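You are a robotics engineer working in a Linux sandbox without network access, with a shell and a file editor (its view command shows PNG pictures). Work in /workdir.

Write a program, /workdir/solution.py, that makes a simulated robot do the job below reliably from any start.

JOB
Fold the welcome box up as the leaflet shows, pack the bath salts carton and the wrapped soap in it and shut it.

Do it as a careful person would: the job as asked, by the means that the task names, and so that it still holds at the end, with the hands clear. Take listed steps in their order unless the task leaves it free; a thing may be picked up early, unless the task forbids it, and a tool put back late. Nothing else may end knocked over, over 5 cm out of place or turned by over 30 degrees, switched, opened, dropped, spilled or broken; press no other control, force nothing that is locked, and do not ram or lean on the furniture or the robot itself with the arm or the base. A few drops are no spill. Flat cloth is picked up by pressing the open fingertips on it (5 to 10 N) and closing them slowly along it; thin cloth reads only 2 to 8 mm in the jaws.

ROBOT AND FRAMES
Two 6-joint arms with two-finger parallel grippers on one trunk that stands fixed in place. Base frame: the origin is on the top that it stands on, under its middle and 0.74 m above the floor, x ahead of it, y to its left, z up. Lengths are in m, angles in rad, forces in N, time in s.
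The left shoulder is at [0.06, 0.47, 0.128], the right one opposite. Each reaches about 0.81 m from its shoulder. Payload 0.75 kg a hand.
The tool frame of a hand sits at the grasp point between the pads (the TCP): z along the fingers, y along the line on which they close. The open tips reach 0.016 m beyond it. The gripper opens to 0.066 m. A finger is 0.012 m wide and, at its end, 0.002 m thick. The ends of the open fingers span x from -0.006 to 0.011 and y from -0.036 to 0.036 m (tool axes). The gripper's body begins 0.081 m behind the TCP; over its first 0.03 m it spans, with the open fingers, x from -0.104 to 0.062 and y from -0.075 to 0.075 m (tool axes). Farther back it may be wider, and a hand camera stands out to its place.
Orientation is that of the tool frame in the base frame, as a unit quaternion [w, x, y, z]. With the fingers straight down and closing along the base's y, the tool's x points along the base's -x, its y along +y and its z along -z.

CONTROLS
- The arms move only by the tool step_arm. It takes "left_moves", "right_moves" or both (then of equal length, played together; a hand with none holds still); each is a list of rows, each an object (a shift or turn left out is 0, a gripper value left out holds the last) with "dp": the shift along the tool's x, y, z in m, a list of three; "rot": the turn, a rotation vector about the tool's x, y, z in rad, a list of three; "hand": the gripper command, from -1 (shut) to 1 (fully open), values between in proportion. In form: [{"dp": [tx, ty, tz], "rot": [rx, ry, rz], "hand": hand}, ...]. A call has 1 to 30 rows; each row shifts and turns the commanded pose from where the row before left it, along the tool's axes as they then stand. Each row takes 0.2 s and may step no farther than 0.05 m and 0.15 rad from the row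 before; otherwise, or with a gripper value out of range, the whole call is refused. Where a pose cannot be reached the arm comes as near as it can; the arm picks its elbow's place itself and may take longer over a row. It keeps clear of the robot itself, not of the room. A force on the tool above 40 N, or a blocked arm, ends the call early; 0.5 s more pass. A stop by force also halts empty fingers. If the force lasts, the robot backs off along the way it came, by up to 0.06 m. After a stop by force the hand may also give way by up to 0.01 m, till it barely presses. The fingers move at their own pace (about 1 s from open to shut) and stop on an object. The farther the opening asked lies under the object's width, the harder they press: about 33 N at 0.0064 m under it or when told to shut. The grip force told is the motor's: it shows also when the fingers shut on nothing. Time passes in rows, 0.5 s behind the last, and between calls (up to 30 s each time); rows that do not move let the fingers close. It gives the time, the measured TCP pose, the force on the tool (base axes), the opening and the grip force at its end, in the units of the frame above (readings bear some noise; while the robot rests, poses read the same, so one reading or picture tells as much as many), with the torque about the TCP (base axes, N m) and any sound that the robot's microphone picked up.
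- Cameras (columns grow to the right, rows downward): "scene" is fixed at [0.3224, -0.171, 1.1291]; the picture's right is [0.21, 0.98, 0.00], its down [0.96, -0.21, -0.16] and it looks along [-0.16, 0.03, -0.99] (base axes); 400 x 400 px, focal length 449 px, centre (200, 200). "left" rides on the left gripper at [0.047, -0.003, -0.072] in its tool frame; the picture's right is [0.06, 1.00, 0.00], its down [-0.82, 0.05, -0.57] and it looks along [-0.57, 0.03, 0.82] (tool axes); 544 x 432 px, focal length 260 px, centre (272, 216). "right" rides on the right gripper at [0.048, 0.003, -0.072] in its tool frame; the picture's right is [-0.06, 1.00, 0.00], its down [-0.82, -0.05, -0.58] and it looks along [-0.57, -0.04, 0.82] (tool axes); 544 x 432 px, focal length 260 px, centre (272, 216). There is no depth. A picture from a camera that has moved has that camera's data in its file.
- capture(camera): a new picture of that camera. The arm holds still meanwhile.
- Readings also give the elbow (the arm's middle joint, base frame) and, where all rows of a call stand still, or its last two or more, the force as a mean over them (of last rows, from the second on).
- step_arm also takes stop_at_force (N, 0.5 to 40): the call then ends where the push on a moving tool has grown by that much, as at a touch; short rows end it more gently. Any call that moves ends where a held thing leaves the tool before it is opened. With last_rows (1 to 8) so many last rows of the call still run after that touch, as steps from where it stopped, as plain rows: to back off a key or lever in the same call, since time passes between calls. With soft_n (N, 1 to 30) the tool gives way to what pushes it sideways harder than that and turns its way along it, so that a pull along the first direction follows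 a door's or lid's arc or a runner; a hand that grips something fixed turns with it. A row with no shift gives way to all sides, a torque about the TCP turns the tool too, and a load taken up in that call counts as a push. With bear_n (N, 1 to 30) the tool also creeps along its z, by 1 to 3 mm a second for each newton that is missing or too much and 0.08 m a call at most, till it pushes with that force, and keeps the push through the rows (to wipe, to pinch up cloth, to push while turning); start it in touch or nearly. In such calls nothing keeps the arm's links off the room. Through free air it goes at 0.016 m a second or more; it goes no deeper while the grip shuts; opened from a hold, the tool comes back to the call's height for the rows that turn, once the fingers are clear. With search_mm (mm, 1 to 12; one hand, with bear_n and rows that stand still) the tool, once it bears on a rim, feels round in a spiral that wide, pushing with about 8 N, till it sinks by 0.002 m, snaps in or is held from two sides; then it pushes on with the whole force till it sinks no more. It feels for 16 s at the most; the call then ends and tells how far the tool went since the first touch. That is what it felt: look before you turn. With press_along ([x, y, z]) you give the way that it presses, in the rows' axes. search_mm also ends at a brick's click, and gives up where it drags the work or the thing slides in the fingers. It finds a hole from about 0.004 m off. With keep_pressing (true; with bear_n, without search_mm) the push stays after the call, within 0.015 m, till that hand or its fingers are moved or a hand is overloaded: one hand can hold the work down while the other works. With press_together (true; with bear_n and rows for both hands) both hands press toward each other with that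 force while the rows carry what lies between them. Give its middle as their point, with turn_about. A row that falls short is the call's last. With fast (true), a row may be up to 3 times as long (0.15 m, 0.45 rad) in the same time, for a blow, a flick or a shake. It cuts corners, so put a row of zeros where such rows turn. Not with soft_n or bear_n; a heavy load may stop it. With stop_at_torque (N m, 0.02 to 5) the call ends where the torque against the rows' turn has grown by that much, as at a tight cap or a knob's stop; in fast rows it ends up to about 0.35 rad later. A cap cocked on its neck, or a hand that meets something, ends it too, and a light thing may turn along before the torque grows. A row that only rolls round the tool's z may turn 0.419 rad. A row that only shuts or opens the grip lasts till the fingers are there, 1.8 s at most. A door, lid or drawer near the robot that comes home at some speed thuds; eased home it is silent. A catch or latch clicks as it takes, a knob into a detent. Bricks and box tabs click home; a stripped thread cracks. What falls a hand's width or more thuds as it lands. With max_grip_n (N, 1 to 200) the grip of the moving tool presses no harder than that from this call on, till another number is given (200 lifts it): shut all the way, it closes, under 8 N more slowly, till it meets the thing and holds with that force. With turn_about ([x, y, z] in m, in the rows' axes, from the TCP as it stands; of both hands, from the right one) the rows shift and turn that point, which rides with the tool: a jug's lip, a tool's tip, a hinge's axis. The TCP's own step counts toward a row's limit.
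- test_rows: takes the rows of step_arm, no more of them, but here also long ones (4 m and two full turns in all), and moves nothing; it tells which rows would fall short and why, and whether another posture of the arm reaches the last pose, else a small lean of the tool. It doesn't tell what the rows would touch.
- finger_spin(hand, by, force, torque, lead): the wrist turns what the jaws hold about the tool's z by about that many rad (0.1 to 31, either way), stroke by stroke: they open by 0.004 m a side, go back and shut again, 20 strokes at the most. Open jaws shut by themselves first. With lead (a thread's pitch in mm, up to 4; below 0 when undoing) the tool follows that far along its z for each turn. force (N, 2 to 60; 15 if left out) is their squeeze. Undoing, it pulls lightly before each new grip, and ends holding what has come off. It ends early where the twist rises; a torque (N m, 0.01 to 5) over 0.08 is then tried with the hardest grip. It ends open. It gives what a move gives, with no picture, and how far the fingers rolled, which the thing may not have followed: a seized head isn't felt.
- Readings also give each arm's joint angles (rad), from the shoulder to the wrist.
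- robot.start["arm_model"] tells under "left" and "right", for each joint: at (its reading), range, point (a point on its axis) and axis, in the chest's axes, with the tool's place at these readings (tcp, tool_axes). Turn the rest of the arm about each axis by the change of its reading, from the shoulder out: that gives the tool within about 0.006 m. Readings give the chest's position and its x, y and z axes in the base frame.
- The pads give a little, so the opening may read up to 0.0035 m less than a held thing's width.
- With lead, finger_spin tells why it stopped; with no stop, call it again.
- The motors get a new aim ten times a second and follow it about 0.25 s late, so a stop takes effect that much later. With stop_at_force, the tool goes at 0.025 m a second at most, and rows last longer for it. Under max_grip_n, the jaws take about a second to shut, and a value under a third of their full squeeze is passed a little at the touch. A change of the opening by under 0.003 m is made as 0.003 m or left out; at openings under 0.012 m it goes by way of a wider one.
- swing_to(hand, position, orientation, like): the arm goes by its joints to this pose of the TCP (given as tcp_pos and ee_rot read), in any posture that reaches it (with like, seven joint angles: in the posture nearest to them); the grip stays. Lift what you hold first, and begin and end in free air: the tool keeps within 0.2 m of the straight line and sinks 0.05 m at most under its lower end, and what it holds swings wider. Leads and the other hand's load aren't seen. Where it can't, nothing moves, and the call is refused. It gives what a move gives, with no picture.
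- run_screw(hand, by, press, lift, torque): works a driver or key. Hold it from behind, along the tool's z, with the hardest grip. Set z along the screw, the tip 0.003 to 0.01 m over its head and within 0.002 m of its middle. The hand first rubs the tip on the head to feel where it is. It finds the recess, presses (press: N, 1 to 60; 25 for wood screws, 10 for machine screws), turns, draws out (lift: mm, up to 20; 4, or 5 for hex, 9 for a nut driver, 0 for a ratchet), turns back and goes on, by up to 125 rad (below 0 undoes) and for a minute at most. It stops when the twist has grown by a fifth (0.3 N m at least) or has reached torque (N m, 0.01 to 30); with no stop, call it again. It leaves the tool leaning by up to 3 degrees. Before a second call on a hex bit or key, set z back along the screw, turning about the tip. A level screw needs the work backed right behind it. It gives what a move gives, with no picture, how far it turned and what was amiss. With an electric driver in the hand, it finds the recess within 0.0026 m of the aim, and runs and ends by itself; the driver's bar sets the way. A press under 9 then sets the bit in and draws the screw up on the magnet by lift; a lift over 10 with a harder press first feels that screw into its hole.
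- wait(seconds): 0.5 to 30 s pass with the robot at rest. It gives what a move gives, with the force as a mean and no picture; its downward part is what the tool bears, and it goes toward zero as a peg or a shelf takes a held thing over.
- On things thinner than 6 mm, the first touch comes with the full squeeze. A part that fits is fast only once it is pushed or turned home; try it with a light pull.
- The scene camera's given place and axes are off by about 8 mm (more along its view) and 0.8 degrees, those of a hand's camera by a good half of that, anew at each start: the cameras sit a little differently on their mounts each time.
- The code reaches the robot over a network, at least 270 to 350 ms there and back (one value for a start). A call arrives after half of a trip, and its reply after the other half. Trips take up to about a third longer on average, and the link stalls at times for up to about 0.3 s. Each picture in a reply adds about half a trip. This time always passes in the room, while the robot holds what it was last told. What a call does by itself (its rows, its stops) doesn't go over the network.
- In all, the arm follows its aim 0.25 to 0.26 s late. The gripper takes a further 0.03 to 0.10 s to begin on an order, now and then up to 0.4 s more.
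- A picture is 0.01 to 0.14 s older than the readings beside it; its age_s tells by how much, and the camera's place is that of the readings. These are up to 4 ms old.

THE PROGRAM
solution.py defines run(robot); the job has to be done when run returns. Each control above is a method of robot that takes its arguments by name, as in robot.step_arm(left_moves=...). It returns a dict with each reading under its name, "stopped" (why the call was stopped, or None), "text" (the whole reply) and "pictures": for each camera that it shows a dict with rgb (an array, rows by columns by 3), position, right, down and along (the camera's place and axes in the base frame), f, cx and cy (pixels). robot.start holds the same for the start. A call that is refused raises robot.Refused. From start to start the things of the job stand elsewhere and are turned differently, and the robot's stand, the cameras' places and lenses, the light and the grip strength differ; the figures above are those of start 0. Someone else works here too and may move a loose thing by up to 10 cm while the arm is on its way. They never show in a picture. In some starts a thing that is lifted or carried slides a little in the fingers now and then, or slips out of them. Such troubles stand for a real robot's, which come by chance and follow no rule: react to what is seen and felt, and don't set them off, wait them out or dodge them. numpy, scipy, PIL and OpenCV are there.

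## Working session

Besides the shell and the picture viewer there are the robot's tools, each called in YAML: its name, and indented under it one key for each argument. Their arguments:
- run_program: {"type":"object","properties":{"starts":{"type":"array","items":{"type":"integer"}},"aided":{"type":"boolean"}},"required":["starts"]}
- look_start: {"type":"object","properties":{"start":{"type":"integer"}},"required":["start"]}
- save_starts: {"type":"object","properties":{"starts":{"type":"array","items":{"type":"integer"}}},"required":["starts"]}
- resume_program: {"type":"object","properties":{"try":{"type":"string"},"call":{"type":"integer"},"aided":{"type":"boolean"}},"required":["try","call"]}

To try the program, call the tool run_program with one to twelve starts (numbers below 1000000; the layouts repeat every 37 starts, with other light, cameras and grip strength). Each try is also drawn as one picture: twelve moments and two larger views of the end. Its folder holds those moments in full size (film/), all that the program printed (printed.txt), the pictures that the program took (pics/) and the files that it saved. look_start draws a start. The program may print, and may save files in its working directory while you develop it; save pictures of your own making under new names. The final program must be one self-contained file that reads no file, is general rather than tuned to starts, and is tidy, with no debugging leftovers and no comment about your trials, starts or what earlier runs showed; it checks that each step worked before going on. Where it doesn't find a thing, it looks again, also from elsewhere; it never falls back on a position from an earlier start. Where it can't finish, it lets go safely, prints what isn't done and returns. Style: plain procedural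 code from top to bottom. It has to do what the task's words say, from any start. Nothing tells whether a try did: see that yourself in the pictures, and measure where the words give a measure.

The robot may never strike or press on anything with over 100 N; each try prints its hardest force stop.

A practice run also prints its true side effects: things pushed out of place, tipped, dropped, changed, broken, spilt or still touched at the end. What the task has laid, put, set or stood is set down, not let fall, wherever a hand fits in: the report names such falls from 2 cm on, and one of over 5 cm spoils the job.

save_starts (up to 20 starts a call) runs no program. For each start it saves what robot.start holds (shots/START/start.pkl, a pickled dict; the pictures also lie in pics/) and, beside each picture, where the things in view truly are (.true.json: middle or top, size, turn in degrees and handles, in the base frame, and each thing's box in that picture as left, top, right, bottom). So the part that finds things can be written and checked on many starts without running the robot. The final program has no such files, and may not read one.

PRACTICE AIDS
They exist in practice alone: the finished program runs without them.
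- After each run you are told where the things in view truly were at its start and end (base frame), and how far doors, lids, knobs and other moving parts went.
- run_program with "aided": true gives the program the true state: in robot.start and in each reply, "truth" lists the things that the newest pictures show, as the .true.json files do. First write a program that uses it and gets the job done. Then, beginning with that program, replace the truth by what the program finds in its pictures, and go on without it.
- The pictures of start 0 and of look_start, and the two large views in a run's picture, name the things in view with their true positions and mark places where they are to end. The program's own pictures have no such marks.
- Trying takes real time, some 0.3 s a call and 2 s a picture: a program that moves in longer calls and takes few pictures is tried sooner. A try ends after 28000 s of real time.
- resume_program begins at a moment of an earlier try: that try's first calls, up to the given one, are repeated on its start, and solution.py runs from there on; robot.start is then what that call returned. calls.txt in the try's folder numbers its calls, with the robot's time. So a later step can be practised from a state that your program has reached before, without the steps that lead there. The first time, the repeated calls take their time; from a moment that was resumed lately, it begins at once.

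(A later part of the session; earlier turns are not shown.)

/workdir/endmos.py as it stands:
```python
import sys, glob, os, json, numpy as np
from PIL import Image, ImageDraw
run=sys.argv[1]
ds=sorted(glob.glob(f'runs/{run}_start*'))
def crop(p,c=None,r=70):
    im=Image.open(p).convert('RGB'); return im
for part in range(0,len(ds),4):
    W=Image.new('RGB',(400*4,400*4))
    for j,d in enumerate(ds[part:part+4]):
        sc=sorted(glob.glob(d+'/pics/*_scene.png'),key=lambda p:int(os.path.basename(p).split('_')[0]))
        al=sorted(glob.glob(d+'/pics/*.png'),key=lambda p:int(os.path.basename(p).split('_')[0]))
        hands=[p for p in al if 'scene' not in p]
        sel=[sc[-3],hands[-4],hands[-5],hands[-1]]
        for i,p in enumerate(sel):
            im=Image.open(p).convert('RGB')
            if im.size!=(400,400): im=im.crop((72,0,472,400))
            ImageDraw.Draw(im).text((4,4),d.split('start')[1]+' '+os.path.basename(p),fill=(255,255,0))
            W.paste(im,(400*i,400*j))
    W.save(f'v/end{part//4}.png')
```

run_program:
  starts: [333,339,341,343,344,346,347,349,350,352,353,379]

```text
start 333: the program ran to its end; ended at 1257 s after 769 calls; force stops 0; side effects: none; picture: runs/100_start333/film.png
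truly, at the start (base frame, m): welcome box middle [0.183, -0.03, 0.001], turned 121.0 degrees; bath salts carton middle [0.207, -0.296, 0.009], turned -178.0 degrees; welcome box inside top [0.18, -0.032, 0.002], turned 121.0 degrees; wrapped soap middle [0.03, -0.296, 0.009], turned -167.0 degrees; welcome box left inner wall middle [0.272, -0.181, 0.001], turned to 0.0 degrees (shut 90.0, open 0.0); welcome box left wall top middle [0.257, -0.155, 0.001], turned to 0.0 degrees (shut 90.0, open 0.0); welcome box left outer wall middle [0.241, -0.129, 0.001], turned to -0.0 degrees (shut 90.0, open 0.0); welcome box left back ear middle [0.167, -0.165, 0.001], turned to 0.0 degrees (shut 90.0, open 0.0); welcome box left front ear middle [0.309, -0.081, 0.001], turned to -0.0 degrees (shut 90.0, open 0.0); welcome box left lid wing middle [0.087, -0.201, 0.001], turned to 0.0 degrees (shut 90.0, open 0.0); welcome box back wall middle [0.11, -0.073, 0.001], turned to -0.0 degrees (shut 90.0, open 0.0)
truly, at the end (base frame, m): welcome box middle [0.263, -0.011, 0.001], turned 90.0 degrees; welcome box left wall top middle [0.263, -0.095, 0.058], turned to 87.6 degrees (shut 90.0, open 0.0); welcome box right wall top middle [0.264, 0.073, 0.058], turned to 88.7 degrees (shut 90.0, open 0.0); welcome box left outer wall middle [0.263, -0.097, 0.03], turned to 89.5 degrees (shut 90.0, open 0.0); welcome box left lid wing middle [0.264, -0.086, 0.035], turned to 97.2 degrees (shut 90.0, open 0.0); welcome box left inner wall middle [0.263, -0.092, 0.03], turned to 91.6 degrees (shut 90.0, open 0.0); welcome box right outer wall middle [0.264, 0.075, 0.03], turned to 89.6 degrees (shut 90.0, open 0.0); welcome box right lid wing middle [0.265, 0.064, 0.035], turned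 to 98.1 degrees (shut 90.0, open 0.0); welcome box right inner wall middle [0.264, 0.07, 0.03], turned to 91.2 degrees (shut 90.0, open 0.0); welcome box lid middle [0.263, -0.011, 0.056], turned to 91.0 degrees (shut 90.0, open 0.0); welcome box back wall middle [0.208, -0.011, 0.03], turned to 91.1 degrees (shut 90.0, open 0.0); welcome box front wall middle [0.32, -0.011, 0.029], turned to 89.3 degrees (shut 90.0, open 0.0); welcome box tuck flap middle [0.318, -0.011, 0.028], turned to 88.5 degrees (shut 90.0, open 0.0)
truly, parts that move: welcome box left inner wall turns from 90 (shut) to 0 (open) degrees: 0 at the start, 0 to 96.9 on the way, 91.6 at the end; welcome box left wall top turns from 90 (shut) to 0 (open) degrees: 0 at the start, 0 to 100.9 on the way, 87.6 at the end; welcome box left outer wall turns from 90 (shut) to 0 (open) degrees: -0 at the start, -0.1 to 90.5 on the way, 89.5 at the end; welcome box left back ear turns from 90 (shut) to 0 (open) degrees: 0 at the start, -0.3 to 149.8 on the way, 89.5 at the end; welcome box left front ear turns from 90 (shut) to 0 (open) degrees: -0 at the start, -27.2 to 146.5 on the way, 89.5 at the end; welcome box left lid wing turns from 90 (shut) to 0 (open) degrees: 0 at the start, -0.1 to 172 on the way, 97.2 at the end; welcome box back wall turns from 90 (shut) to 0 (open) degrees: -0 at the start, -0.1 to 140.8 on the way, 91.1 at the end; welcome box right front ear turns from 90 (shut) to 0 (open) degrees: -0 at the start, -27.2 to 147 on the way, 89.5 at the end
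The box is folded, packed and shut.

start 339: the program ran to its end; ended at 1384 s after 836 calls; force stops 0; side effects: none; picture: runs/100_start339/film.png
truly, at the start (base frame, m): welcome box middle [0.126, -0.129, 0.001], turned -76.0 degrees; bath salts carton middle [0.247, 0.272, 0.009], turned 2.0 degrees; welcome box inside top [0.13, -0.128, 0.002], turned -76.0 degrees; wrapped soap middle [0.353, 0.119, 0.009], turned -94.0 degrees; leaflet middle [0.501, -0.212, 0.133], turned -94.0 degrees; welcome box right lid wing middle [0.314, -0.185, 0.001], turned to 0.0 degrees (shut 90.0, open 0.0); welcome box tuck flap middle [0.367, -0.071, 0.001], turned to -0.0 degrees (shut 90.0, open 0.0); welcome box left lid wing middle [0.268, 0.007, 0.001], turned to 0.0 degrees (shut 90.0, open 0.0); welcome box lid middle [0.289, -0.089, 0.001], turned to -0.0 degrees (shut 90.0, open 0.0); welcome box right back ear middle [0.232, -0.214, 0.001], turned to 0.0 degrees (shut 90.0, open 0.0); guest shampoo miniature middle [0.44, 0.3, 0.028], turned 171.0 degrees; welcome box back wall middle [0.208, -0.109, 0.001], turned to -0.0 degrees (shut 90.0, open 0.0); welcome box left back ear middle [0.181, -0.004, 0.001], turned to 0.0 degrees (shut 90.0, open 0.0); welcome box right outer wall middle [0.153, -0.24, 0.001], turned to -0.0 degrees (shut 90.0, open 0.0); welcome box right wall top middle [0.16, -0.27, 0.001], turned to 0.0 degrees (shut 90.0, open 0.0); welcome box right inner wall middle [0.167, -0.299, 0.001], turned to 0.0 degrees (shut 90.0, open 0.0)
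truly, at the end (base frame, m): welcome box right wall top middle [0.192, -0.089, 0.058], turned to 89.9 degrees (shut 90.0, open 0.0); welcome box left wall top middle [0.199, 0.078, 0.058], turned to 89.2 degrees (shut 90.0, open 0.0); welcome box right outer wall middle [0.192, -0.091, 0.03], turned to 89.5 degrees (shut 90.0, open 0.0); welcome box right lid wing middle [0.191, -0.08, 0.035], turned to 98.3 degrees (shut 90.0, open 0.0); welcome box right inner wall middle [0.192, -0.086, 0.03], turned to 89.5 degrees (shut 90.0, open 0.0); welcome box left outer wall middle [0.199, 0.081, 0.03], turned to 89.6 degrees (shut 90.0, open 0.0); welcome box left lid wing middle [0.198, 0.069, 0.035], turned to 98.6 degrees (shut 90.0, open 0.0); welcome box left inner wall middle [0.199, 0.076, 0.03], turned to 90.8 degrees (shut 90.0, open 0.0); leaflet middle [0.501, -0.212, 0.133], turned -94.0 degrees; welcome box lid middle [0.195, -0.005, 0.056], turned to 90.9 degrees (shut 90.0, open 0.0); guest shampoo miniature middle [0.44, 0.3, 0.028], turned 171.0 degrees; welcome box back wall middle [0.251, -0.008, 0.03], turned to 91.3 degrees (shut 90.0, open 0.0); welcome box front wall middle [0.139, -0.003, 0.029], turned to 89.2 degrees (shut 90.0, open 0.0)
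truly, parts that move: welcome box right lid wing turns from 90 (shut) to 0 (open) degrees: 0 at the start, -0.5 to 170.2 on the way, 98.3 at the end; welcome box tuck flap turns from 90 (shut) to 0 (open) degrees: -0 at the start, -5.4 to 120.3 on the way, 88.7 at the end; welcome box left lid wing turns from 90 (shut) to 0 (open) degrees: 0 at the start, -5 to 170.7 on the way, 98.6 at the end; welcome box lid turns from 90 (shut) to 0 (open) degrees: -0 at the start, -23.5 to 90.9 on the way, 90.9 at the end; welcome box right back ear turns from 90 (shut) to 0 (open) degrees: 0 at the start, -0.9 to 149 on the way, 89.5 at the end; welcome box back wall turns from 90 (shut) to 0 (open) degrees: -0 at the start, -0.1 to 141.5 on the way, 91.3 at the end; welcome box left back ear turns from 90 (shut) to 0 (open) degrees: 0 at the start, 0 to 146 on the way, 89.5 at the end; welcome box right outer wall turns from 90 (shut) to 0 (open) degrees: -0 at the start, -22.1 to 90.5 on the way, 89.5 at the end
The box is folded, packed and shut.

start 341: the program ran to its end; ended at 1337 s after 825 calls; force stops 0; side effects: none; picture: runs/100_start341/film.png
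truly, at the start (base frame, m): welcome box middle [0.133, -0.23, 0.001], turned -61.0 degrees; bath salts carton middle [0.155, 0.139, 0.009], turned -76.0 degrees; welcome box inside top [0.137, -0.228, 0.002], turned -61.0 degrees; wrapped soap middle [0.292, 0.096, 0.009], turned -1.0 degrees; welcome box left lid wing middle [0.234, -0.062, 0.001], turned to 0.0 degrees (shut 90.0, open 0.0); welcome box tuck flap middle [0.351, -0.11, 0.001], turned to -0.0 degrees (shut 90.0, open 0.0); welcome box lid middle [0.28, -0.149, 0.001], turned to -0.0 degrees (shut 90.0, open 0.0); welcome box left back ear middle [0.154, -0.096, 0.001], turned to 0.0 degrees (shut 90.0, open 0.0); welcome box right inner wall middle [0.218, -0.384, 0.001], turned to 0.0 degrees (shut 90.0, open 0.0); welcome box right back ear middle [0.258, -0.285, 0.001], turned to 0.0 degrees (shut 90.0, open 0.0); welcome box right wall top middle [0.204, -0.358, 0.001], turned to 0.0 degrees (shut 90.0, open 0.0); leaflet middle [0.517, -0.125, 0.133], turned -86.0 degrees; welcome box right lid wing middle [0.33, -0.235, 0.001], turned to 0.0 degrees (shut 90.0, open 0.0); welcome box right outer wall middle [0.189, -0.331, 0.001], turned to -0.0 degrees (shut 90.0, open 0.0); welcome box back wall middle [0.207, -0.189, 0.001], turned to -0.0 degrees (shut 90.0, open 0.0); welcome box left outer wall middle [0.078, -0.13, 0.001], turned to -0.0 degrees (shut 90.0, open 0.0)
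truly, at the end (base frame, m): welcome box left wall top middle [0.193, 0.082, 0.058], turned to 88.7 degrees (shut 90.0, open 0.0); welcome box right wall top middle [0.178, -0.085, 0.058], turned to 88.0 degrees (shut 90.0, open 0.0); welcome box left outer wall middle [0.193, 0.084, 0.03], turned to 89.6 degrees (shut 90.0, open 0.0); welcome box right outer wall middle [0.178, -0.087, 0.03], turned to 89.5 degrees (shut 90.0, open 0.0); welcome box left lid wing middle [0.191, 0.073, 0.035], turned to 98.3 degrees (shut 90.0, open 0.0); welcome box right lid wing middle [0.178, -0.075, 0.035], turned to 98.1 degrees (shut 90.0, open 0.0); welcome box left inner wall middle [0.193, 0.08, 0.03], turned to 91.2 degrees (shut 90.0, open 0.0); welcome box right inner wall middle [0.178, -0.082, 0.03], turned to 91.6 degrees (shut 90.0, open 0.0); guest shampoo miniature middle [0.44, 0.25, 0.028], turned 171.0 degrees; welcome box lid middle [0.185, -0.001, 0.056], turned to 91.0 degrees (shut 90.0, open 0.0); welcome box back wall middle [0.241, -0.006, 0.03], turned to 91.2 degrees (shut 90.0, open 0.0); welcome box front wall middle [0.129, 0.004, 0.029], turned to 89.2 degrees (shut 90.0, open 0.0); leaflet middle [0.517, -0.125, 0.133], turned -86.0 degrees
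truly, parts that move: welcome box left lid wing turns from 90 (shut) to 0 (open) degrees: 0 at the start, -4.5 to 170.2 on the way, 98.3 at the end; welcome box tuck flap turns from 90 (shut) to 0 (open) degrees: -0 at the start, -2.1 to 121.5 on the way, 88.6 at the end; welcome box lid turns from 90 (shut) to 0 (open) degrees: -0 at the start, -27 to 91 on the way, 91 at the end; welcome box left back ear turns from 90 (shut) to 0 (open) degrees: 0 at the start, 0 to 147.8 on the way, 89.5 at the end; welcome box right inner wall turns from 90 (shut) to 0 (open) degrees: 0 at the start, -7 to 105.4 on the way, 91.6 at the end; welcome box right back ear turns from 90 (shut) to 0 (open) degrees: 0 at the start, -0.4 to 148.7 on the way, 89.5 at the end; welcome box right wall top turns from 90 (shut) to 0 (open) degrees: 0 at the start, 0 to 102 on the way, 88 at the end; welcome box right lid wing turns from 90 (shut) to 0 (open) degrees: 0 at the start, -0.3 to 170 on the way, 98.1 at the end
The box is folded, packed and shut.

start 343: the program ran to its end; ended at 1322 s after 854 calls; force stops 0; side effects: none; picture: runs/100_start343/film.png
truly, at the start (base frame, m): welcome box middle [0.158, -0.121, 0.001], turned -127.0 degrees; bath salts carton middle [0.195, 0.097, 0.009], turned -86.0 degrees; welcome box inside top [0.161, -0.124, 0.002], turned -127.0 degrees; wrapped soap middle [0.298, 0.106, 0.009], turned 136.0 degrees; welcome box left inner wall middle [0.263, 0.019, 0.001], turned to 0.0 degrees (shut 90.0, open 0.0); welcome box left wall top middle [0.245, -0.005, 0.001], turned to 0.0 degrees (shut 90.0, open 0.0); welcome box left outer wall middle [0.227, -0.03, 0.001], turned to -0.0 degrees (shut 90.0, open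 0.0); welcome box left back ear middle [0.289, -0.085, 0.001], turned to 0.0 degrees (shut 90.0, open 0.0); leaflet middle [0.521, -0.087, 0.133], turned -88.0 degrees; welcome box left lid wing middle [0.352, -0.145, 0.001], turned to 0.0 degrees (shut 90.0, open 0.0); welcome box lid middle [0.292, -0.223, 0.001], turned to -0.0 degrees (shut 90.0, open 0.0); welcome box back wall middle [0.225, -0.172, 0.001], turned to -0.0 degrees (shut 90.0, open 0.0); welcome box tuck flap middle [0.355, -0.271, 0.001], turned to -0.0 degrees (shut 90.0, open 0.0); welcome box left front ear middle [0.157, 0.015, 0.001], turned to -0.0 degrees (shut 90.0, open 0.0); guest shampoo miniature middle [0.44, 0.25, 0.028], turned 171.0 degrees; welcome box right lid wing middle [0.233, -0.302, 0.001], turned to 0.0 degrees (shut 90.0, open 0.0)
truly, at the end (base frame, m): welcome box right wall top middle [0.187, -0.089, 0.058], turned to 89.2 degrees (shut 90.0, open 0.0); welcome box left wall top middle [0.193, 0.079, 0.058], turned to 88.6 degrees (shut 90.0, open 0.0); welcome box right outer wall middle [0.187, -0.091, 0.03], turned to 89.5 degrees (shut 90.0, open 0.0); welcome box right lid wing middle [0.187, -0.079, 0.035], turned to 97.9 degrees (shut 90.0, open 0.0); welcome box right inner wall middle [0.188, -0.086, 0.03], turned to 90.4 degrees (shut 90.0, open 0.0); welcome box left outer wall middle [0.193, 0.081, 0.03], turned to 89.6 degrees (shut 90.0, open 0.0); welcome box left lid wing middle [0.192, 0.07, 0.035], turned to 97.1 degrees (shut 90.0, open 0.0); welcome box left inner wall middle [0.193, 0.076, 0.03], turned to 91.4 degrees (shut 90.0, open 0.0); welcome box lid middle [0.19, -0.005, 0.056], turned to 90.7 degrees (shut 90.0, open 0.0); guest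 shampoo miniature middle [0.44, 0.25, 0.028], turned 171.0 degrees; welcome box back wall middle [0.246, -0.007, 0.03], turned to 91.1 degrees (shut 90.0, open 0.0); welcome box tuck flap middle [0.136, -0.003, 0.029], turned to 88.9 degrees (shut 90.0, open 0.0); welcome box front wall middle [0.134, -0.003, 0.029], turned to 89.3 degrees (shut 90.0, open 0.0); leaflet middle [0.521, -0.087, 0.133], turned -88.0 degrees
truly, parts that move: welcome box left inner wall turns from 90 (shut) to 0 (open) degrees: 0 at the start, 0 to 106.8 on the way, 91.4 at the end; welcome box left wall top turns from 90 (shut) to 0 (open) degrees: 0 at the start, 0 to 103.9 on the way, 88.6 at the end; welcome box left outer wall turns from 90 (shut) to 0 (open) degrees: -0 at the start, -1.8 to 90.5 on the way, 89.6 at the end; welcome box left back ear turns from 90 (shut) to 0 (open) degrees: 0 at the start, -0.5 to 147.1 on the way, 89.5 at the end; welcome box left lid wing turns from 90 (shut) to 0 (open) degrees: 0 at the start, -0.2 to 172 on the way, 97.1 at the end; welcome box lid turns from 90 (shut) to 0 (open) degrees: -0 at the start, -25.2 to 90.7 on the way, 90.7 at the end; welcome box back wall turns from 90 (shut) to 0 (open) degrees: -0 at the start, -0.1 to 141.2 on the way, 91.1 at the end; welcome box tuck flap turns from 90 (shut) to 0 (open) degrees: -0 at the start, -3.1 to 121 on the way, 88.9 at the end
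The box is folded, packed and shut.

start 344: the program ran to its end; ended at 1460 s after 902 calls; force stops 1, the hardest at 40 N; side effects: none; picture: runs/100_start344/film.png
truly, at the start (base frame, m): welcome box middle [0.079, -0.207, 0.001], turned -118.0 degrees; bath salts carton middle [0.186, 0.243, 0.009], turned -24.0 degrees; welcome box inside top [0.082, -0.209, 0.002], turned -118.0 degrees; wrapped soap middle [0.348, 0.073, 0.009], turned 5.0 degrees; welcome box tuck flap middle [0.298, -0.324, 0.001], turned to -0.0 degrees (shut 90.0, open 0.0); welcome box left lid wing middle [0.275, -0.2, 0.001], turned to 0.0 degrees (shut 90.0, open 0.0); welcome box lid middle [0.227, -0.286, 0.001], turned to -0.0 degrees (shut 90.0, open 0.0); leaflet middle [0.522, -0.223, 0.133], turned -86.0 degrees; welcome box left inner wall middle [0.162, -0.052, 0.001], turned to 0.0 degrees (shut 90.0, open 0.0); guest shampoo miniature middle [0.44, 0.25, 0.028], turned 171.0 degrees; welcome box back wall middle [0.153, -0.247, 0.001], turned to -0.0 degrees (shut 90.0, open 0.0); welcome box left back ear middle [0.203, -0.151, 0.001], turned to 0.0 degrees (shut 90.0, open 0.0); welcome box right lid wing middle [0.182, -0.374, 0.001], turned to 0.0 degrees (shut 90.0, open 0.0); welcome box left wall top middle [0.148, -0.079, 0.001], turned to 0.0 degrees (shut 90.0, open 0.0); welcome box left outer wall middle [0.133, -0.106, 0.001], turned to -0.0 degrees (shut 90.0, open 0.0); welcome box right back ear middle [0.101, -0.341, 0.001], turned to 0.0 degrees (shut 90.0, open 0.0)
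truly, at the end (base frame, m): welcome box right wall top middle [0.18, -0.088, 0.058], turned to 89.7 degrees (shut 90.0, open 0.0); welcome box left wall top middle [0.191, 0.08, 0.058], turned to 89.9 degrees (shut 90.0, open 0.0); welcome box right outer wall middle [0.18, -0.09, 0.03], turned to 89.5 degrees (shut 90.0, open 0.0); welcome box right lid wing middle [0.18, -0.079, 0.035], turned to 97.2 degrees (shut 90.0, open 0.0); welcome box right inner wall middle [0.18, -0.085, 0.03], turned to 89.8 degrees (shut 90.0, open 0.0); welcome box left outer wall middle [0.191, 0.082, 0.03], turned to 89.5 degrees (shut 90.0, open 0.0); welcome box left lid wing middle [0.189, 0.07, 0.035], turned to 99.4 degrees (shut 90.0, open 0.0); welcome box left inner wall middle [0.191, 0.077, 0.03], turned to 90.0 degrees (shut 90.0, open 0.0); guest shampoo miniature middle [0.44, 0.25, 0.028], turned 171.0 degrees; welcome box lid middle [0.185, -0.004, 0.056], turned to 91.0 degrees (shut 90.0, open 0.0); leaflet middle [0.522, -0.223, 0.133], turned -86.0 degrees; welcome box back wall middle [0.241, -0.008, 0.03], turned to 91.1 degrees (shut 90.0, open 0.0); welcome box front wall middle [0.129, 0.0, 0.029], turned to 89.3 degrees (shut 90.0, open 0.0)
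truly, parts that move: welcome box tuck flap turns from 90 (shut) to 0 (open) degrees: -0 at the start, -0.4 to 121.7 on the way, 88.6 at the end; welcome box left lid wing turns from 90 (shut) to 0 (open) degrees: 0 at the start, -1 to 172 on the way, 99.4 at the end; welcome box lid turns from 90 (shut) to 0 (open) degrees: -0 at the start, -26.3 to 91 on the way, 91 at the end; welcome box left inner wall turns from 90 (shut) to 0 (open) degrees: 0 at the start, -0.2 to 95.1 on the way, 90 at the end; welcome box back wall turns from 90 (shut) to 0 (open) degrees: -0 at the start, -0.5 to 140.6 on the way, 91.1 at the end; welcome box left back ear turns from 90 (shut) to 0 (open) degrees: 0 at the start, 0 to 146 on the way, 89.5 at the end; welcome box right lid wing turns from 90 (shut) to 0 (open) degrees: 0 at the start, 0 to 169.1 on the way, 97.2 at the end; welcome box left wall top turns from 90 (shut) to 0 (open) degrees: 0 at the start, -0.2 to 102.9 on the way, 89.9 at the end
front wall up: stopped in row 8 (right hand): the force on the tool passed its limit at 40 N (the readings are from after the stop); the commanded pose is now the measured one
The box is folded, packed and shut.

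start 346: the program ran to its end; ended at 1258 s after 800 calls; force stops 0; side effects: none; picture: runs/100_start346/film.png
truly, at the start (base frame, m): welcome box middle [0.163, 0.022, 0.001], turned 56.0 degrees; bath salts carton middle [0.217, -0.2, 0.009], turned -29.0 degrees; welcome box inside top [0.16, 0.024, 0.002], turned 56.0 degrees; wrapped soap middle [0.106, -0.209, 0.01], turned 151.0 degrees; welcome box front wall middle [0.233, -0.026, 0.001], turned to 0.0 degrees (shut 90.0, open 0.0); welcome box right front ear middle [0.293, 0.064, 0.001], turned to -0.0 degrees (shut 90.0, open 0.0); welcome box right outer wall middle [0.228, 0.116, 0.001], turned to -0.0 degrees (shut 90.0, open 0.0); welcome box right wall top middle [0.245, 0.142, 0.001], turned to -0.0 degrees (shut 90.0, open 0.0); welcome box left front ear middle [0.171, -0.114, 0.001], turned to -0.0 degrees (shut 90.0, open 0.0); welcome box right inner wall middle [0.262, 0.167, 0.001], turned to -0.0 degrees (shut 90.0, open 0.0); welcome box left outer wall middle [0.099, -0.073, 0.001], turned to -0.0 degrees (shut 90.0, open 0.0); welcome box back wall middle [0.093, 0.069, 0.001], turned to -0.0 degrees (shut 90.0, open 0.0); welcome box right back ear middle [0.156, 0.158, 0.001], turned to -0.0 degrees (shut 90.0, open 0.0); welcome box left wall top middle [0.081, -0.098, 0.001], turned to -0.0 degrees (shut 90.0, open 0.0); welcome box left back ear middle [0.034, -0.021, 0.001], turned to 0.0 degrees (shut 90.0, open 0.0); welcome box left inner wall middle [0.064, -0.123, 0.001], turned to -0.0 degrees (shut 90.0, open 0.0)
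truly, at the end (base frame, m): welcome box right wall top middle [0.249, 0.089, 0.058], turned to 89.0 degrees (shut 90.0, open 0.0); welcome box left wall top middle [0.267, -0.078, 0.058], turned to 87.9 degrees (shut 90.0, open 0.0); welcome box right outer wall middle [0.248, 0.091, 0.03], turned to 89.6 degrees (shut 90.0, open 0.0); welcome box right lid wing middle [0.25, 0.08, 0.035], turned to 98.0 degrees (shut 90.0, open 0.0); welcome box right inner wall middle [0.249, 0.086, 0.03], turned to 90.9 degrees (shut 90.0, open 0.0); welcome box left outer wall middle [0.267, -0.08, 0.03], turned to 89.5 degrees (shut 90.0, open 0.0); welcome box left lid wing middle [0.266, -0.068, 0.035], turned to 98.2 degrees (shut 90.0, open 0.0); welcome box left inner wall middle [0.266, -0.075, 0.03], turned to 91.7 degrees (shut 90.0, open 0.0); welcome box lid middle [0.258, 0.006, 0.056], turned to 91.0 degrees (shut 90.0, open 0.0); welcome box back wall middle [0.202, 0.0, 0.03], turned to 91.1 degrees (shut 90.0, open 0.0); welcome box front wall middle [0.314, 0.012, 0.029], turned to 89.3 degrees (shut 90.0, open 0.0); welcome box tuck flap middle [0.312, 0.011, 0.028], turned to 88.5 degrees (shut 90.0, open 0.0)
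truly, parts that move: welcome box front wall turns from 90 (shut) to 0 (open) degrees: 0 at the start, -29.6 to 153.2 on the way, 89.3 at the end; welcome box right front ear turns from 90 (shut) to 0 (open) degrees: -0 at the start, -27.6 to 146.8 on the way, 89.5 at the end; welcome box right outer wall turns from 90 (shut) to 0 (open) degrees: -0 at the start, -1.1 to 90.5 on the way, 89.6 at the end; welcome box right wall top turns from 90 (shut) to 0 (open) degrees: -0 at the start, -0 to 103.2 on the way, 89 at the end; welcome box left front ear turns from 90 (shut) to 0 (open) degrees: -0 at the start, -27.6 to 147.3 on the way, 89.5 at the end; welcome box right inner wall turns from 90 (shut) to 0 (open) degrees: -0 at the start, -0 to 100.9 on the way, 90.9 at the end; welcome box left outer wall turns from 90 (shut) to 0 (open) degrees: -0 at the start, -1 to 90.5 on the way, 89.5 at the end; welcome box back wall turns from 90 (shut) to 0 (open) degrees: -0 at the start, -0.3 to 141.3 on the way, 91.1 at the end
The box is folded, packed and shut.

start 347: the program ran to its end; ended at 1610 s after 1000 calls; force stops 0; side effects: none; picture: runs/100_start347/film.png
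truly, at the start (base frame, m): welcome box middle [0.102, -0.184, 0.001], turned -65.0 degrees; bath salts carton middle [0.196, 0.146, 0.009], turned 87.0 degrees; welcome box inside top [0.106, -0.183, 0.002], turned -65.0 degrees; wrapped soap middle [0.293, 0.124, 0.009], turned 3.0 degrees; leaflet middle [0.474, -0.004, 0.133], turned -87.0 degrees; welcome box tuck flap middle [0.328, -0.08, 0.001], turned to -0.0 degrees (shut 90.0, open 0.0); welcome box left lid wing middle [0.215, -0.024, 0.001], turned to 0.0 degrees (shut 90.0, open 0.0); welcome box lid middle [0.255, -0.114, 0.001], turned to -0.0 degrees (shut 90.0, open 0.0); welcome box left back ear middle [0.132, -0.052, 0.001], turned to 0.0 degrees (shut 90.0, open 0.0); welcome box right lid wing middle [0.298, -0.203, 0.001], turned to 0.0 degrees (shut 90.0, open 0.0); guest shampoo miniature middle [0.44, 0.3, 0.028], turned 171.0 degrees; welcome box back wall middle [0.179, -0.149, 0.001], turned to -0.0 degrees (shut 90.0, open 0.0); welcome box right back ear middle [0.223, -0.248, 0.001], turned to 0.0 degrees (shut 90.0, open 0.0); welcome box right outer wall middle [0.15, -0.288, 0.001], turned to -0.0 degrees (shut 90.0, open 0.0); welcome box right wall top middle [0.163, -0.316, 0.001], turned to 0.0 degrees (shut 90.0, open 0.0); welcome box right inner wall middle [0.176, -0.344, 0.001], turned to 0.0 degrees (shut 90.0, open 0.0)
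truly, at the end (base frame, m): welcome box right wall top middle [0.186, -0.088, 0.058], turned to 88.6 degrees (shut 90.0, open 0.0); welcome box left wall top middle [0.186, 0.08, 0.058], turned to 88.7 degrees (shut 90.0, open 0.0); welcome box right outer wall middle [0.186, -0.09, 0.03], turned to 89.5 degrees (shut 90.0, open 0.0); welcome box right lid wing middle [0.185, -0.078, 0.035], turned to 99.1 degrees (shut 90.0, open 0.0); welcome box right inner wall middle [0.186, -0.085, 0.03], turned to 91.1 degrees (shut 90.0, open 0.0); welcome box left outer wall middle [0.186, 0.082, 0.03], turned to 89.6 degrees (shut 90.0, open 0.0); welcome box left lid wing middle [0.185, 0.07, 0.035], turned to 98.5 degrees (shut 90.0, open 0.0); welcome box left inner wall middle [0.186, 0.077, 0.03], turned to 91.2 degrees (shut 90.0, open 0.0); welcome box lid middle [0.186, -0.004, 0.056], turned to 90.9 degrees (shut 90.0, open 0.0); guest shampoo miniature middle [0.44, 0.3, 0.028], turned 171.0 degrees; welcome box back wall middle [0.241, -0.004, 0.03], turned to 91.3 degrees (shut 90.0, open 0.0); welcome box front wall middle [0.129, -0.004, 0.029], turned to 89.1 degrees (shut 90.0, open 0.0); welcome box tuck flap middle [0.131, -0.004, 0.028], turned to 88.7 degrees (shut 90.0, open 0.0); leaflet middle [0.474, -0.004, 0.133], turned -87.0 degrees
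truly, parts that move: welcome box tuck flap turns from 90 (shut) to 0 (open) degrees: -0 at the start, -0.5 to 120.9 on the way, 88.7 at the end; welcome box left lid wing turns from 90 (shut) to 0 (open) degrees: 0 at the start, -1.4 to 170.8 on the way, 98.5 at the end; welcome box lid turns from 90 (shut) to 0 (open) degrees: -0 at the start, -28.2 to 90.9 on the way, 90.9 at the end; welcome box left back ear turns from 90 (shut) to 0 (open) degrees: 0 at the start, 0 to 147.1 on the way, 89.5 at the end; welcome box right lid wing turns from 90 (shut) to 0 (open) degrees: 0 at the start, 0 to 172 on the way, 99.1 at the end; welcome box back wall turns from 90 (shut) to 0 (open) degrees: -0 at the start, -0.6 to 141 on the way, 91.3 at the end; welcome box right back ear turns from 90 (shut) to 0 (open) degrees: 0 at the start, -0.4 to 152.2 on the way, 89.5 at the end; welcome box right outer wall turns from 90 (shut) to 0 (open) degrees: -0 at the start, -21 to 90.5 on the way, 89.5 at the end
front wall up: the left hand missed the wrapped soap
front wall up: stopped in row 8 (left hand): the held thing left the tool; the commanded pose is now the measured one
side wall+: no room for the right hand
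The box is folded, packed and shut.

start 349: the program ran to its end; ended at 1234 s after 764 calls; force stops 0; side effects: none; picture: runs/100_start349/film.png
truly, at the start (base frame, m): welcome box middle [0.174, 0.097, 0.001], turned 111.0 degrees; bath salts carton middle [0.026, -0.135, 0.009], turned 132.0 degrees; welcome box inside top [0.17, 0.096, 0.002], turned 111.0 degrees; wrapped soap middle [0.109, -0.328, 0.009], turned 90.0 degrees; welcome box left front ear middle [0.29, 0.026, 0.001], turned to -0.0 degrees (shut 90.0, open 0.0); welcome box front wall middle [0.252, 0.127, 0.001], turned to 0.0 degrees (shut 90.0, open 0.0); welcome box left outer wall middle [0.215, -0.01, 0.001], turned to -0.0 degrees (shut 90.0, open 0.0); welcome box left wall top middle [0.226, -0.038, 0.001], turned to 0.0 degrees (shut 90.0, open 0.0); welcome box left inner wall middle [0.237, -0.067, 0.001], turned to 0.0 degrees (shut 90.0, open 0.0); welcome box right front ear middle [0.212, 0.228, 0.001], turned to -0.0 degrees (shut 90.0, open 0.0); welcome box left back ear middle [0.136, -0.034, 0.001], turned to 0.0 degrees (shut 90.0, open 0.0); welcome box back wall middle [0.095, 0.066, 0.001], turned to -0.0 degrees (shut 90.0, open 0.0); welcome box right outer wall middle [0.133, 0.204, 0.001], turned to -0.0 degrees (shut 90.0, open 0.0); welcome box right wall top middle [0.121, 0.233, 0.001], turned to 0.0 degrees (shut 90.0, open 0.0); welcome box right back ear middle [0.058, 0.168, 0.001], turned to 0.0 degrees (shut 90.0, open 0.0); welcome box right inner wall middle [0.111, 0.261, 0.001], turned to 0.0 degrees (shut 90.0, open 0.0)
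truly, at the end (base frame, m): welcome box right wall top middle [0.256, 0.085, 0.058], turned to 87.9 degrees (shut 90.0, open 0.0); welcome box left wall top middle [0.267, -0.082, 0.058], turned to 88.2 degrees (shut 90.0, open 0.0); welcome box right outer wall middle [0.256, 0.088, 0.03], turned to 89.6 degrees (shut 90.0, open 0.0); welcome box left outer wall middle [0.267, -0.084, 0.03], turned to 89.5 degrees (shut 90.0, open 0.0); welcome box right lid wing middle [0.258, 0.076, 0.035], turned to 98.3 degrees (shut 90.0, open 0.0); welcome box right inner wall middle [0.256, 0.083, 0.03], turned to 92.0 degrees (shut 90.0, open 0.0); welcome box left lid wing middle [0.267, -0.072, 0.035], turned to 99.4 degrees (shut 90.0, open 0.0); welcome box left inner wall middle [0.266, -0.079, 0.03], turned to 91.5 degrees (shut 90.0, open 0.0); welcome box lid middle [0.261, 0.002, 0.056], turned to 91.2 degrees (shut 90.0, open 0.0); welcome box back wall middle [0.206, -0.002, 0.03], turned to 91.0 degrees (shut 90.0, open 0.0); welcome box front wall middle [0.318, 0.005, 0.029], turned to 89.4 degrees (shut 90.0, open 0.0)
truly, parts that move: welcome box left front ear turns from 90 (shut) to 0 (open) degrees: -0 at the start, -22 to 146 on the way, 89.5 at the end; welcome box front wall turns from 90 (shut) to 0 (open) degrees: 0 at the start, -26.6 to 150.6 on the way, 89.4 at the end; welcome box left outer wall turns from 90 (shut) to 0 (open) degrees: -0 at the start, -0.1 to 90.5 on the way, 89.5 at the end; welcome box left wall top turns from 90 (shut) to 0 (open) degrees: 0 at the start, -0.1 to 103.5 on the way, 88.2 at the end; welcome box left inner wall turns from 90 (shut) to 0 (open) degrees: 0 at the start, -0.1 to 106.9 on the way, 91.5 at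 the end; welcome box right front ear turns from 90 (shut) to 0 (open) degrees: -0 at the start, -22 to 146.1 on the way, 89.5 at the end; welcome box left back ear turns from 90 (shut) to 0 (open) degrees: 0 at the start, -0.4 to 151.1 on the way, 89.5 at the end; welcome box back wall turns from 90 (shut) to 0 (open) degrees: -0 at the start, -0 to 140.8 on the way, 91 at the end
The box is folded, packed and shut.

start 350: the program ran to its end; ended at 1266 s after 804 calls; force stops 0; side effects: none; picture: runs/100_start350/film.png
truly, at the start (base frame, m): welcome box middle [0.21, 0.074, 0.001], turned 77.0 degrees; bath salts carton middle [0.189, -0.228, 0.009], turned -24.0 degrees; welcome box inside top [0.206, 0.075, 0.002], turned 77.0 degrees; wrapped soap middle [0.048, -0.148, 0.009], turned -16.0 degrees; welcome box front wall middle [0.292, 0.056, 0.001], turned to 0.0 degrees (shut 90.0, open 0.0); welcome box left front ear middle [0.266, -0.05, 0.001], turned to -0.0 degrees (shut 90.0, open 0.0); welcome box right front ear middle [0.314, 0.161, 0.001], turned to -0.0 degrees (shut 90.0, open 0.0); welcome box left outer wall middle [0.184, -0.037, 0.001], turned to -0.0 degrees (shut 90.0, open 0.0); welcome box right outer wall middle [0.235, 0.186, 0.001], turned to -0.0 degrees (shut 90.0, open 0.0); welcome box left wall top middle [0.177, -0.067, 0.001], turned to 0.0 degrees (shut 90.0, open 0.0); welcome box right wall top middle [0.242, 0.216, 0.001], turned to 0.0 degrees (shut 90.0, open 0.0); welcome box left inner wall middle [0.17, -0.097, 0.001], turned to 0.0 degrees (shut 90.0, open 0.0); welcome box right inner wall middle [0.249, 0.245, 0.001], turned to 0.0 degrees (shut 90.0, open 0.0); welcome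 box back wall middle [0.127, 0.093, 0.001], turned to -0.0 degrees (shut 90.0, open 0.0); welcome box left back ear middle [0.105, -0.013, 0.001], turned to 0.0 degrees (shut 90.0, open 0.0); welcome box right back ear middle [0.153, 0.198, 0.001], turned to 0.0 degrees (shut 90.0, open 0.0)
truly, at the end (base frame, m): welcome box middle [0.257, -0.006, 0.001], turned 93.0 degrees; welcome box left wall top middle [0.262, -0.089, 0.058], turned to 88.4 degrees (shut 90.0, open 0.0); welcome box right wall top middle [0.253, 0.078, 0.058], turned to 88.3 degrees (shut 90.0, open 0.0); welcome box left outer wall middle [0.262, -0.092, 0.03], turned to 89.5 degrees (shut 90.0, open 0.0); welcome box left lid wing middle [0.262, -0.08, 0.035], turned to 98.8 degrees (shut 90.0, open 0.0); welcome box left inner wall middle [0.261, -0.087, 0.03], turned to 91.1 degrees (shut 90.0, open 0.0); welcome box right outer wall middle [0.253, 0.08, 0.03], turned to 89.6 degrees (shut 90.0, open 0.0); welcome box right lid wing middle [0.255, 0.068, 0.035], turned to 99.1 degrees (shut 90.0, open 0.0); welcome box right inner wall middle [0.253, 0.075, 0.03], turned to 91.6 degrees (shut 90.0, open 0.0); welcome box lid middle [0.257, -0.006, 0.056], turned to 90.9 degrees (shut 90.0, open 0.0); welcome box back wall middle [0.202, -0.008, 0.03], turned to 91.2 degrees (shut 90.0, open 0.0); welcome box tuck flap middle [0.312, -0.003, 0.028], turned to 88.6 degrees (shut 90.0, open 0.0); welcome box front wall middle [0.314, -0.003, 0.029], turned to 89.2 degrees (shut 90.0, open 0.0)
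truly, parts that move: welcome box front wall turns from 90 (shut) to 0 (open) degrees: 0 at the start, -31.5 to 152.6 on the way, 89.2 at the end; welcome box left front ear turns from 90 (shut) to 0 (open) degrees: -0 at the start, -27.5 to 146.7 on the way, 89.5 at the end; welcome box right front ear turns from 90 (shut) to 0 (open) degrees: -0 at the start, -27.5 to 146.6 on the way, 89.5 at the end; welcome box left outer wall turns from 90 (shut) to 0 (open) degrees: -0 at the start, -1.9 to 90.5 on the way, 89.5 at the end; welcome box right outer wall turns from 90 (shut) to 0 (open) degrees: -0 at the start, -0.9 to 90.4 on the way, 89.6 at the end; welcome box left wall top turns from 90 (shut) to 0 (open) degrees: 0 at the start, 0 to 101.2 on the way, 88.4 at the end; welcome box right wall top turns from 90 (shut) to 0 (open) degrees: 0 at the start, -0.1 to 100.7 on the way, 88.3 at the end; welcome box left inner wall turns from 90 (shut) to 0 (open) degrees: 0 at the start, 0 to 105.8 on the way, 91.1 at the end
The box is folded, packed and shut.

start 352: the program ran to its end; ended at 1242 s after 771 calls; force stops 0; side effects: none; picture: runs/100_start352/film.png
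truly, at the start (base frame, m): welcome box middle [0.198, 0.174, 0.001], turned 119.0 degrees; bath salts carton middle [0.239, -0.264, 0.009], turned 85.0 degrees; welcome box inside top [0.195, 0.172, 0.002], turned 119.0 degrees; wrapped soap middle [0.151, -0.193, 0.009], turned 14.0 degrees; welcome box front wall middle [0.272, 0.216, 0.001], turned to 0.0 degrees (shut 90.0, open 0.0); welcome box left front ear middle [0.324, 0.121, 0.001], turned to -0.0 degrees (shut 90.0, open 0.0); welcome box right front ear middle [0.217, 0.309, 0.001], turned to -0.0 degrees (shut 90.0, open 0.0); welcome box left inner wall middle [0.285, 0.022, 0.001], turned to 0.0 degrees (shut 90.0, open 0.0); welcome box left outer wall middle [0.255, 0.075, 0.001], turned to -0.0 degrees (shut 90.0, open 0.0); welcome box left wall top middle [0.27, 0.048, 0.001], turned to 0.0 degrees (shut 90.0, open 0.0); welcome box left back ear middle [0.179, 0.04, 0.001], turned to 0.0 degrees (shut 90.0, open 0.0); welcome box right outer wall middle [0.142, 0.274, 0.001], turned to -0.0 degrees (shut 90.0, open 0.0); welcome box right wall top middle [0.127, 0.301, 0.001], turned to 0.0 degrees (shut 90.0, open 0.0); welcome box left lid wing middle [0.099, 0.005, 0.001], turned to 0.0 degrees (shut 90.0, open 0.0); welcome box back wall middle [0.125, 0.133, 0.001], turned to -0.0 degrees (shut 90.0, open 0.0); welcome box right inner wall middle [0.112, 0.327, 0.001], turned to 0.0 degrees (shut 90.0, open 0.0)
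truly, at the end (base frame, m): welcome box left wall top middle [0.269, -0.105, 0.058], turned to 88.4 degrees (shut 90.0, open 0.0); welcome box right wall top middle [0.265, 0.063, 0.058], turned to 88.0 degrees (shut 90.0, open 0.0); welcome box left outer wall middle [0.269, -0.107, 0.03], turned to 89.5 degrees (shut 90.0, open 0.0); welcome box left lid wing middle [0.269, -0.096, 0.035], turned to 97.5 degrees (shut 90.0, open 0.0); welcome box left inner wall middle [0.269, -0.102, 0.03], turned to 90.8 degrees (shut 90.0, open 0.0); welcome box right outer wall middle [0.265, 0.065, 0.03], turned to 89.6 degrees (shut 90.0, open 0.0); welcome box right lid wing middle [0.266, 0.054, 0.035], turned to 96.8 degrees (shut 90.0, open 0.0); welcome box right inner wall middle [0.265, 0.06, 0.03], turned to 92.0 degrees (shut 90.0, open 0.0); welcome box lid middle [0.267, -0.021, 0.056], turned to 91.2 degrees (shut 90.0, open 0.0); welcome box back wall middle [0.211, -0.022, 0.03], turned to 91.0 degrees (shut 90.0, open 0.0); welcome box front wall middle [0.323, -0.02, 0.029], turned to 89.5 degrees (shut 90.0, open 0.0)
truly, parts that move: welcome box front wall turns from 90 (shut) to 0 (open) degrees: 0 at the start, -26.3 to 153.1 on the way, 89.5 at the end; welcome box left front ear turns from 90 (shut) to 0 (open) degrees: -0 at the start, -27.5 to 146.6 on the way, 89.5 at the end; welcome box right front ear turns from 90 (shut) to 0 (open) degrees: -0 at the start, -27.5 to 146.6 on the way, 89.5 at the end; welcome box left inner wall turns from 90 (shut) to 0 (open) degrees: 0 at the start, 0 to 94.8 on the way, 90.8 at the end; welcome box left outer wall turns from 90 (shut) to 0 (open) degrees: -0 at the start, -0.1 to 90.5 on the way, 89.5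 at the end; welcome box left wall top turns from 90 (shut) to 0 (open) degrees: 0 at the start, 0 to 101.5 on the way, 88.4 at the end; welcome box left back ear turns from 90 (shut) to 0 (open) degrees: 0 at the start, 0 to 146.6 on the way, 89.5 at the end; welcome box right outer wall turns from 90 (shut) to 0 (open) degrees: -0 at the start, -1.2 to 90.4 on the way, 89.6 at the end
The box is folded, packed and shut.

start 353: the program ran to its end; ended at 1423 s after 862 calls; force stops 0; side effects: none; picture: runs/100_start353/film.png
truly, at the start (base frame, m): welcome box middle [0.102, -0.21, 0.001], turned -125.0 degrees; bath salts carton middle [0.132, 0.279, 0.009], turned -4.0 degrees; welcome box inside top [0.105, -0.212, 0.002], turned -125.0 degrees; wrapped soap middle [0.287, 0.087, 0.009], turned -176.0 degrees; leaflet middle [0.473, -0.037, 0.133], turned -84.0 degrees; welcome box tuck flap middle [0.306, -0.351, 0.001], turned to -0.0 degrees (shut 90.0, open 0.0); welcome box left lid wing middle [0.298, -0.225, 0.001], turned to 0.0 degrees (shut 90.0, open 0.0); welcome box lid middle [0.24, -0.305, 0.001], turned to -0.0 degrees (shut 90.0, open 0.0); welcome box left inner wall middle [0.202, -0.065, 0.001], turned to 0.0 degrees (shut 90.0, open 0.0); guest shampoo miniature middle [0.44, 0.25, 0.028], turned 171.0 degrees; welcome box left wall top middle [0.185, -0.09, 0.001], turned to 0.0 degrees (shut 90.0, open 0.0); welcome box left back ear middle [0.232, -0.168, 0.001], turned to 0.0 degrees (shut 90.0, open 0.0); welcome box back wall middle [0.172, -0.258, 0.001], turned to -0.0 degrees (shut 90.0, open 0.0); welcome box right lid wing middle [0.186, -0.388, 0.001], turned to 0.0 degrees (shut 90.0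, open 0.0); welcome box left outer wall middle [0.167, -0.116, 0.001], turned to -0.0 degrees (shut 90.0, open 0.0); welcome box right back ear middle [0.109, -0.346, 0.001], turned to 0.0 degrees (shut 90.0, open 0.0)
truly, at the end (base frame, m): welcome box right wall top middle [0.188, -0.085, 0.058], turned to 88.4 degrees (shut 90.0, open 0.0); welcome box left wall top middle [0.182, 0.082, 0.058], turned to 88.1 degrees (shut 90.0, open 0.0); welcome box right outer wall middle [0.188, -0.087, 0.03], turned to 89.5 degrees (shut 90.0, open 0.0); welcome box left outer wall middle [0.182, 0.085, 0.03], turned to 89.6 degrees (shut 90.0, open 0.0); welcome box right lid wing middle [0.187, -0.075, 0.035], turned to 99.7 degrees (shut 90.0, open 0.0); welcome box right inner wall middle [0.188, -0.082, 0.03], turned to 91.2 degrees (shut 90.0, open 0.0); welcome box left lid wing middle [0.181, 0.072, 0.035], turned to 99.5 degrees (shut 90.0, open 0.0); welcome box left inner wall middle [0.182, 0.08, 0.03], turned to 91.8 degrees (shut 90.0, open 0.0); guest shampoo miniature middle [0.44, 0.25, 0.028], turned 171.0 degrees; welcome box lid middle [0.185, -0.001, 0.056], turned to 91.1 degrees (shut 90.0, open 0.0); welcome box back wall middle [0.241, 0.001, 0.03], turned to 91.1 degrees (shut 90.0, open 0.0); welcome box front wall middle [0.129, -0.004, 0.029], turned to 89.3 degrees (shut 90.0, open 0.0); leaflet middle [0.473, -0.037, 0.133], turned -84.0 degrees
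truly, parts that move: welcome box tuck flap turns from 90 (shut) to 0 (open) degrees: -0 at the start, -5.7 to 121.5 on the way, 88.5 at the end; welcome box left lid wing turns from 90 (shut) to 0 (open) degrees: 0 at the start, -5.2 to 172 on the way, 99.5 at the end; welcome box lid turns from 90 (shut) to 0 (open) degrees: -0 at the start, -26.6 to 91.1 on the way, 91.1 at the end; welcome box left inner wall turns from 90 (shut) to 0 (open) degrees: 0 at the start, -0.1 to 108.1 on the way, 91.8 at the end; welcome box left wall top turns from 90 (shut) to 0 (open) degrees: 0 at the start, -0.1 to 103.3 on the way, 88.1 at the end; welcome box left back ear turns from 90 (shut) to 0 (open) degrees: 0 at the start, 0 to 147.2 on the way, 89.5 at the end; welcome box back wall turns from 90 (shut) to 0 (open) degrees: -0 at the start, -0.5 to 140.7 on the way, 91.1 at the end; welcome box right lid wing turns from 90 (shut) to 0 (open) degrees: 0 at the start, 0 to 172 on the way, 99.7 at the end
side wall+: no room for the right hand
The box is folded, packed and shut.

start 379: the program ran to its end; ended at 1330 s after 802 calls; force stops 0; side effects: none; picture: runs/100_start379/film.png
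truly, at the start (base frame, m): welcome box middle [0.236, 0.016, 0.001], turned 90.0 degrees; bath salts carton middle [0.262, -0.17, 0.011], turned -15.0 degrees; welcome box inside top [0.232, 0.016, 0.002], turned 90.0 degrees; wrapped soap middle [0.053, -0.134, 0.01], turned 11.0 degrees; welcome box front wall middle [0.32, 0.016, 0.001], turned to 0.0 degrees (shut 90.0, open 0.0); welcome box right front ear middle [0.319, 0.124, 0.001], turned to -0.0 degrees (shut 90.0, open 0.0); welcome box left front ear middle [0.319, -0.092, 0.001], turned to -0.0 degrees (shut 90.0, open 0.0); welcome box right outer wall middle [0.236, 0.13, 0.001], turned to -0.0 degrees (shut 90.0, open 0.0); welcome box right wall top middle [0.236, 0.161, 0.001], turned to -0.0 degrees (shut 90.0, open 0.0); welcome box left outer wall middle [0.236, -0.099, 0.001], turned to -0.0 degrees (shut 90.0, open 0.0); welcome box right inner wall middle [0.236, 0.191, 0.001], turned to -0.0 degrees (shut 90.0, open 0.0); welcome box back wall middle [0.151, 0.016, 0.001], turned to -0.0 degrees (shut 90.0, open 0.0); welcome box left wall top middle [0.236, -0.129, 0.001], turned to -0.0 degrees (shut 90.0, open 0.0); welcome box right back ear middle [0.153, 0.124, 0.001], turned to 0.0 degrees (shut 90.0, open 0.0); welcome box left inner wall middle [0.236, -0.16, 0.001], turned to -0.0 degrees (shut 90.0, open 0.0); welcome box left back ear middle [0.153, -0.092, 0.001], turned to 0.0 degrees (shut 90.0, open 0.0)
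truly, at the end (base frame, m): welcome box middle [0.258, -0.002, 0.001], turned 91.0 degrees; welcome box right wall top middle [0.256, 0.082, 0.058], turned to 88.1 degrees (shut 90.0, open 0.0); welcome box left wall top middle [0.26, -0.085, 0.058], turned to 87.5 degrees (shut 90.0, open 0.0); welcome box right outer wall middle [0.256, 0.084, 0.03], turned to 89.6 degrees (shut 90.0, open 0.0); welcome box left outer wall middle [0.26, -0.088, 0.03], turned to 89.5 degrees (shut 90.0, open 0.0); welcome box right lid wing middle [0.257, 0.073, 0.035], turned to 97.9 degrees (shut 90.0, open 0.0); welcome box right inner wall middle [0.256, 0.08, 0.03], turned to 91.8 degrees (shut 90.0, open 0.0); welcome box left lid wing middle [0.26, -0.076, 0.035], turned to 97.3 degrees (shut 90.0, open 0.0); welcome box left inner wall middle [0.26, -0.082, 0.03], turned to 91.7 degrees (shut 90.0, open 0.0); welcome box lid middle [0.258, -0.002, 0.056], turned to 91.0 degrees (shut 90.0, open 0.0); welcome box back wall middle [0.202, -0.003, 0.03], turned to 91.1 degrees (shut 90.0, open 0.0); welcome box front wall middle [0.314, 0.0, 0.029], turned to 89.3 degrees (shut 90.0, open 0.0); guest shampoo miniature middle [-0.09, -0.3, 0.028], turned -9.0 degrees
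truly, parts that move: welcome box front wall turns from 90 (shut) to 0 (open) degrees: 0 at the start, -26.3 to 150.7 on the way, 89.3 at the end; welcome box right front ear turns from 90 (shut) to 0 (open) degrees: -0 at the start, -22.5 to 146.2 on the way, 89.5 at the end; welcome box left front ear turns from 90 (shut) to 0 (open) degrees: -0 at the start, -22.5 to 147 on the way, 89.5 at the end; welcome box right outer wall turns from 90 (shut) to 0 (open) degrees: -0 at the start, -2.1 to 90.4 on the way, 89.6 at the end; welcome box right wall top turns from 90 (shut) to 0 (open) degrees: -0 at the start, -0 to 102.3 on the way, 88.1 at the end; welcome box left outer wall turns from 90 (shut) to 0 (open) degrees: -0 at the start, -0.1 to 90.5 on the way, 89.5 at the end; welcome box right inner wall turns from 90 (shut) to 0 (open) degrees: -0 at the start, -0 to 96.1 on the way, 91.8 at the end; welcome box back wall turns from 90 (shut) to 0 (open) degrees: -0 at the start, -0 to 142.4 on the way, 91.1 at the end
The box is folded, packed and shut.
```

```bash
cd /workdir; python3 endmos.py 100; python3 -c "
from PIL import Image
W=Image.new('RGB',(1500,1000))
for k in range(3):
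    im=Image.open('v/end%d.png'%k)
    for j,c in enumerate((1,3)):
        W.paste(im.crop((400*c,0,400*c+400,1600)).resize((250,1000)),(500*k+250*j,0))
W.save('v/a.png')"; grep -n -i "stop" runs/100_start344/calls.txt | head; ls runs/100_start344/pics/*.png | sed 's/.*\///' | sed -n 22,60p | tr '\n' ' '
```

```text
072_right.png 077_left.png 078_right.png 079_scene.png 086_left.png 087_scene.png 116_left.png 117_right.png 118_scene.png 125_left.png 126_scene.png 155_left.png 156_right.png 157_scene.png 161_left.png 162_scene.png 177_left.png 178_right.png 179_scene.png 184_left.png 185_right.png 186_scene.png 190_left.png 192_scene.png 211_left.png 212_right.png 213_scene.png 216_left.png 217_scene.png 228_left.png 229_right.png 230_scene.png 234_left.png 235_scene.png 244_left.png 246_right.png 247_scene.png 251_left.png 252_scene.png 
```

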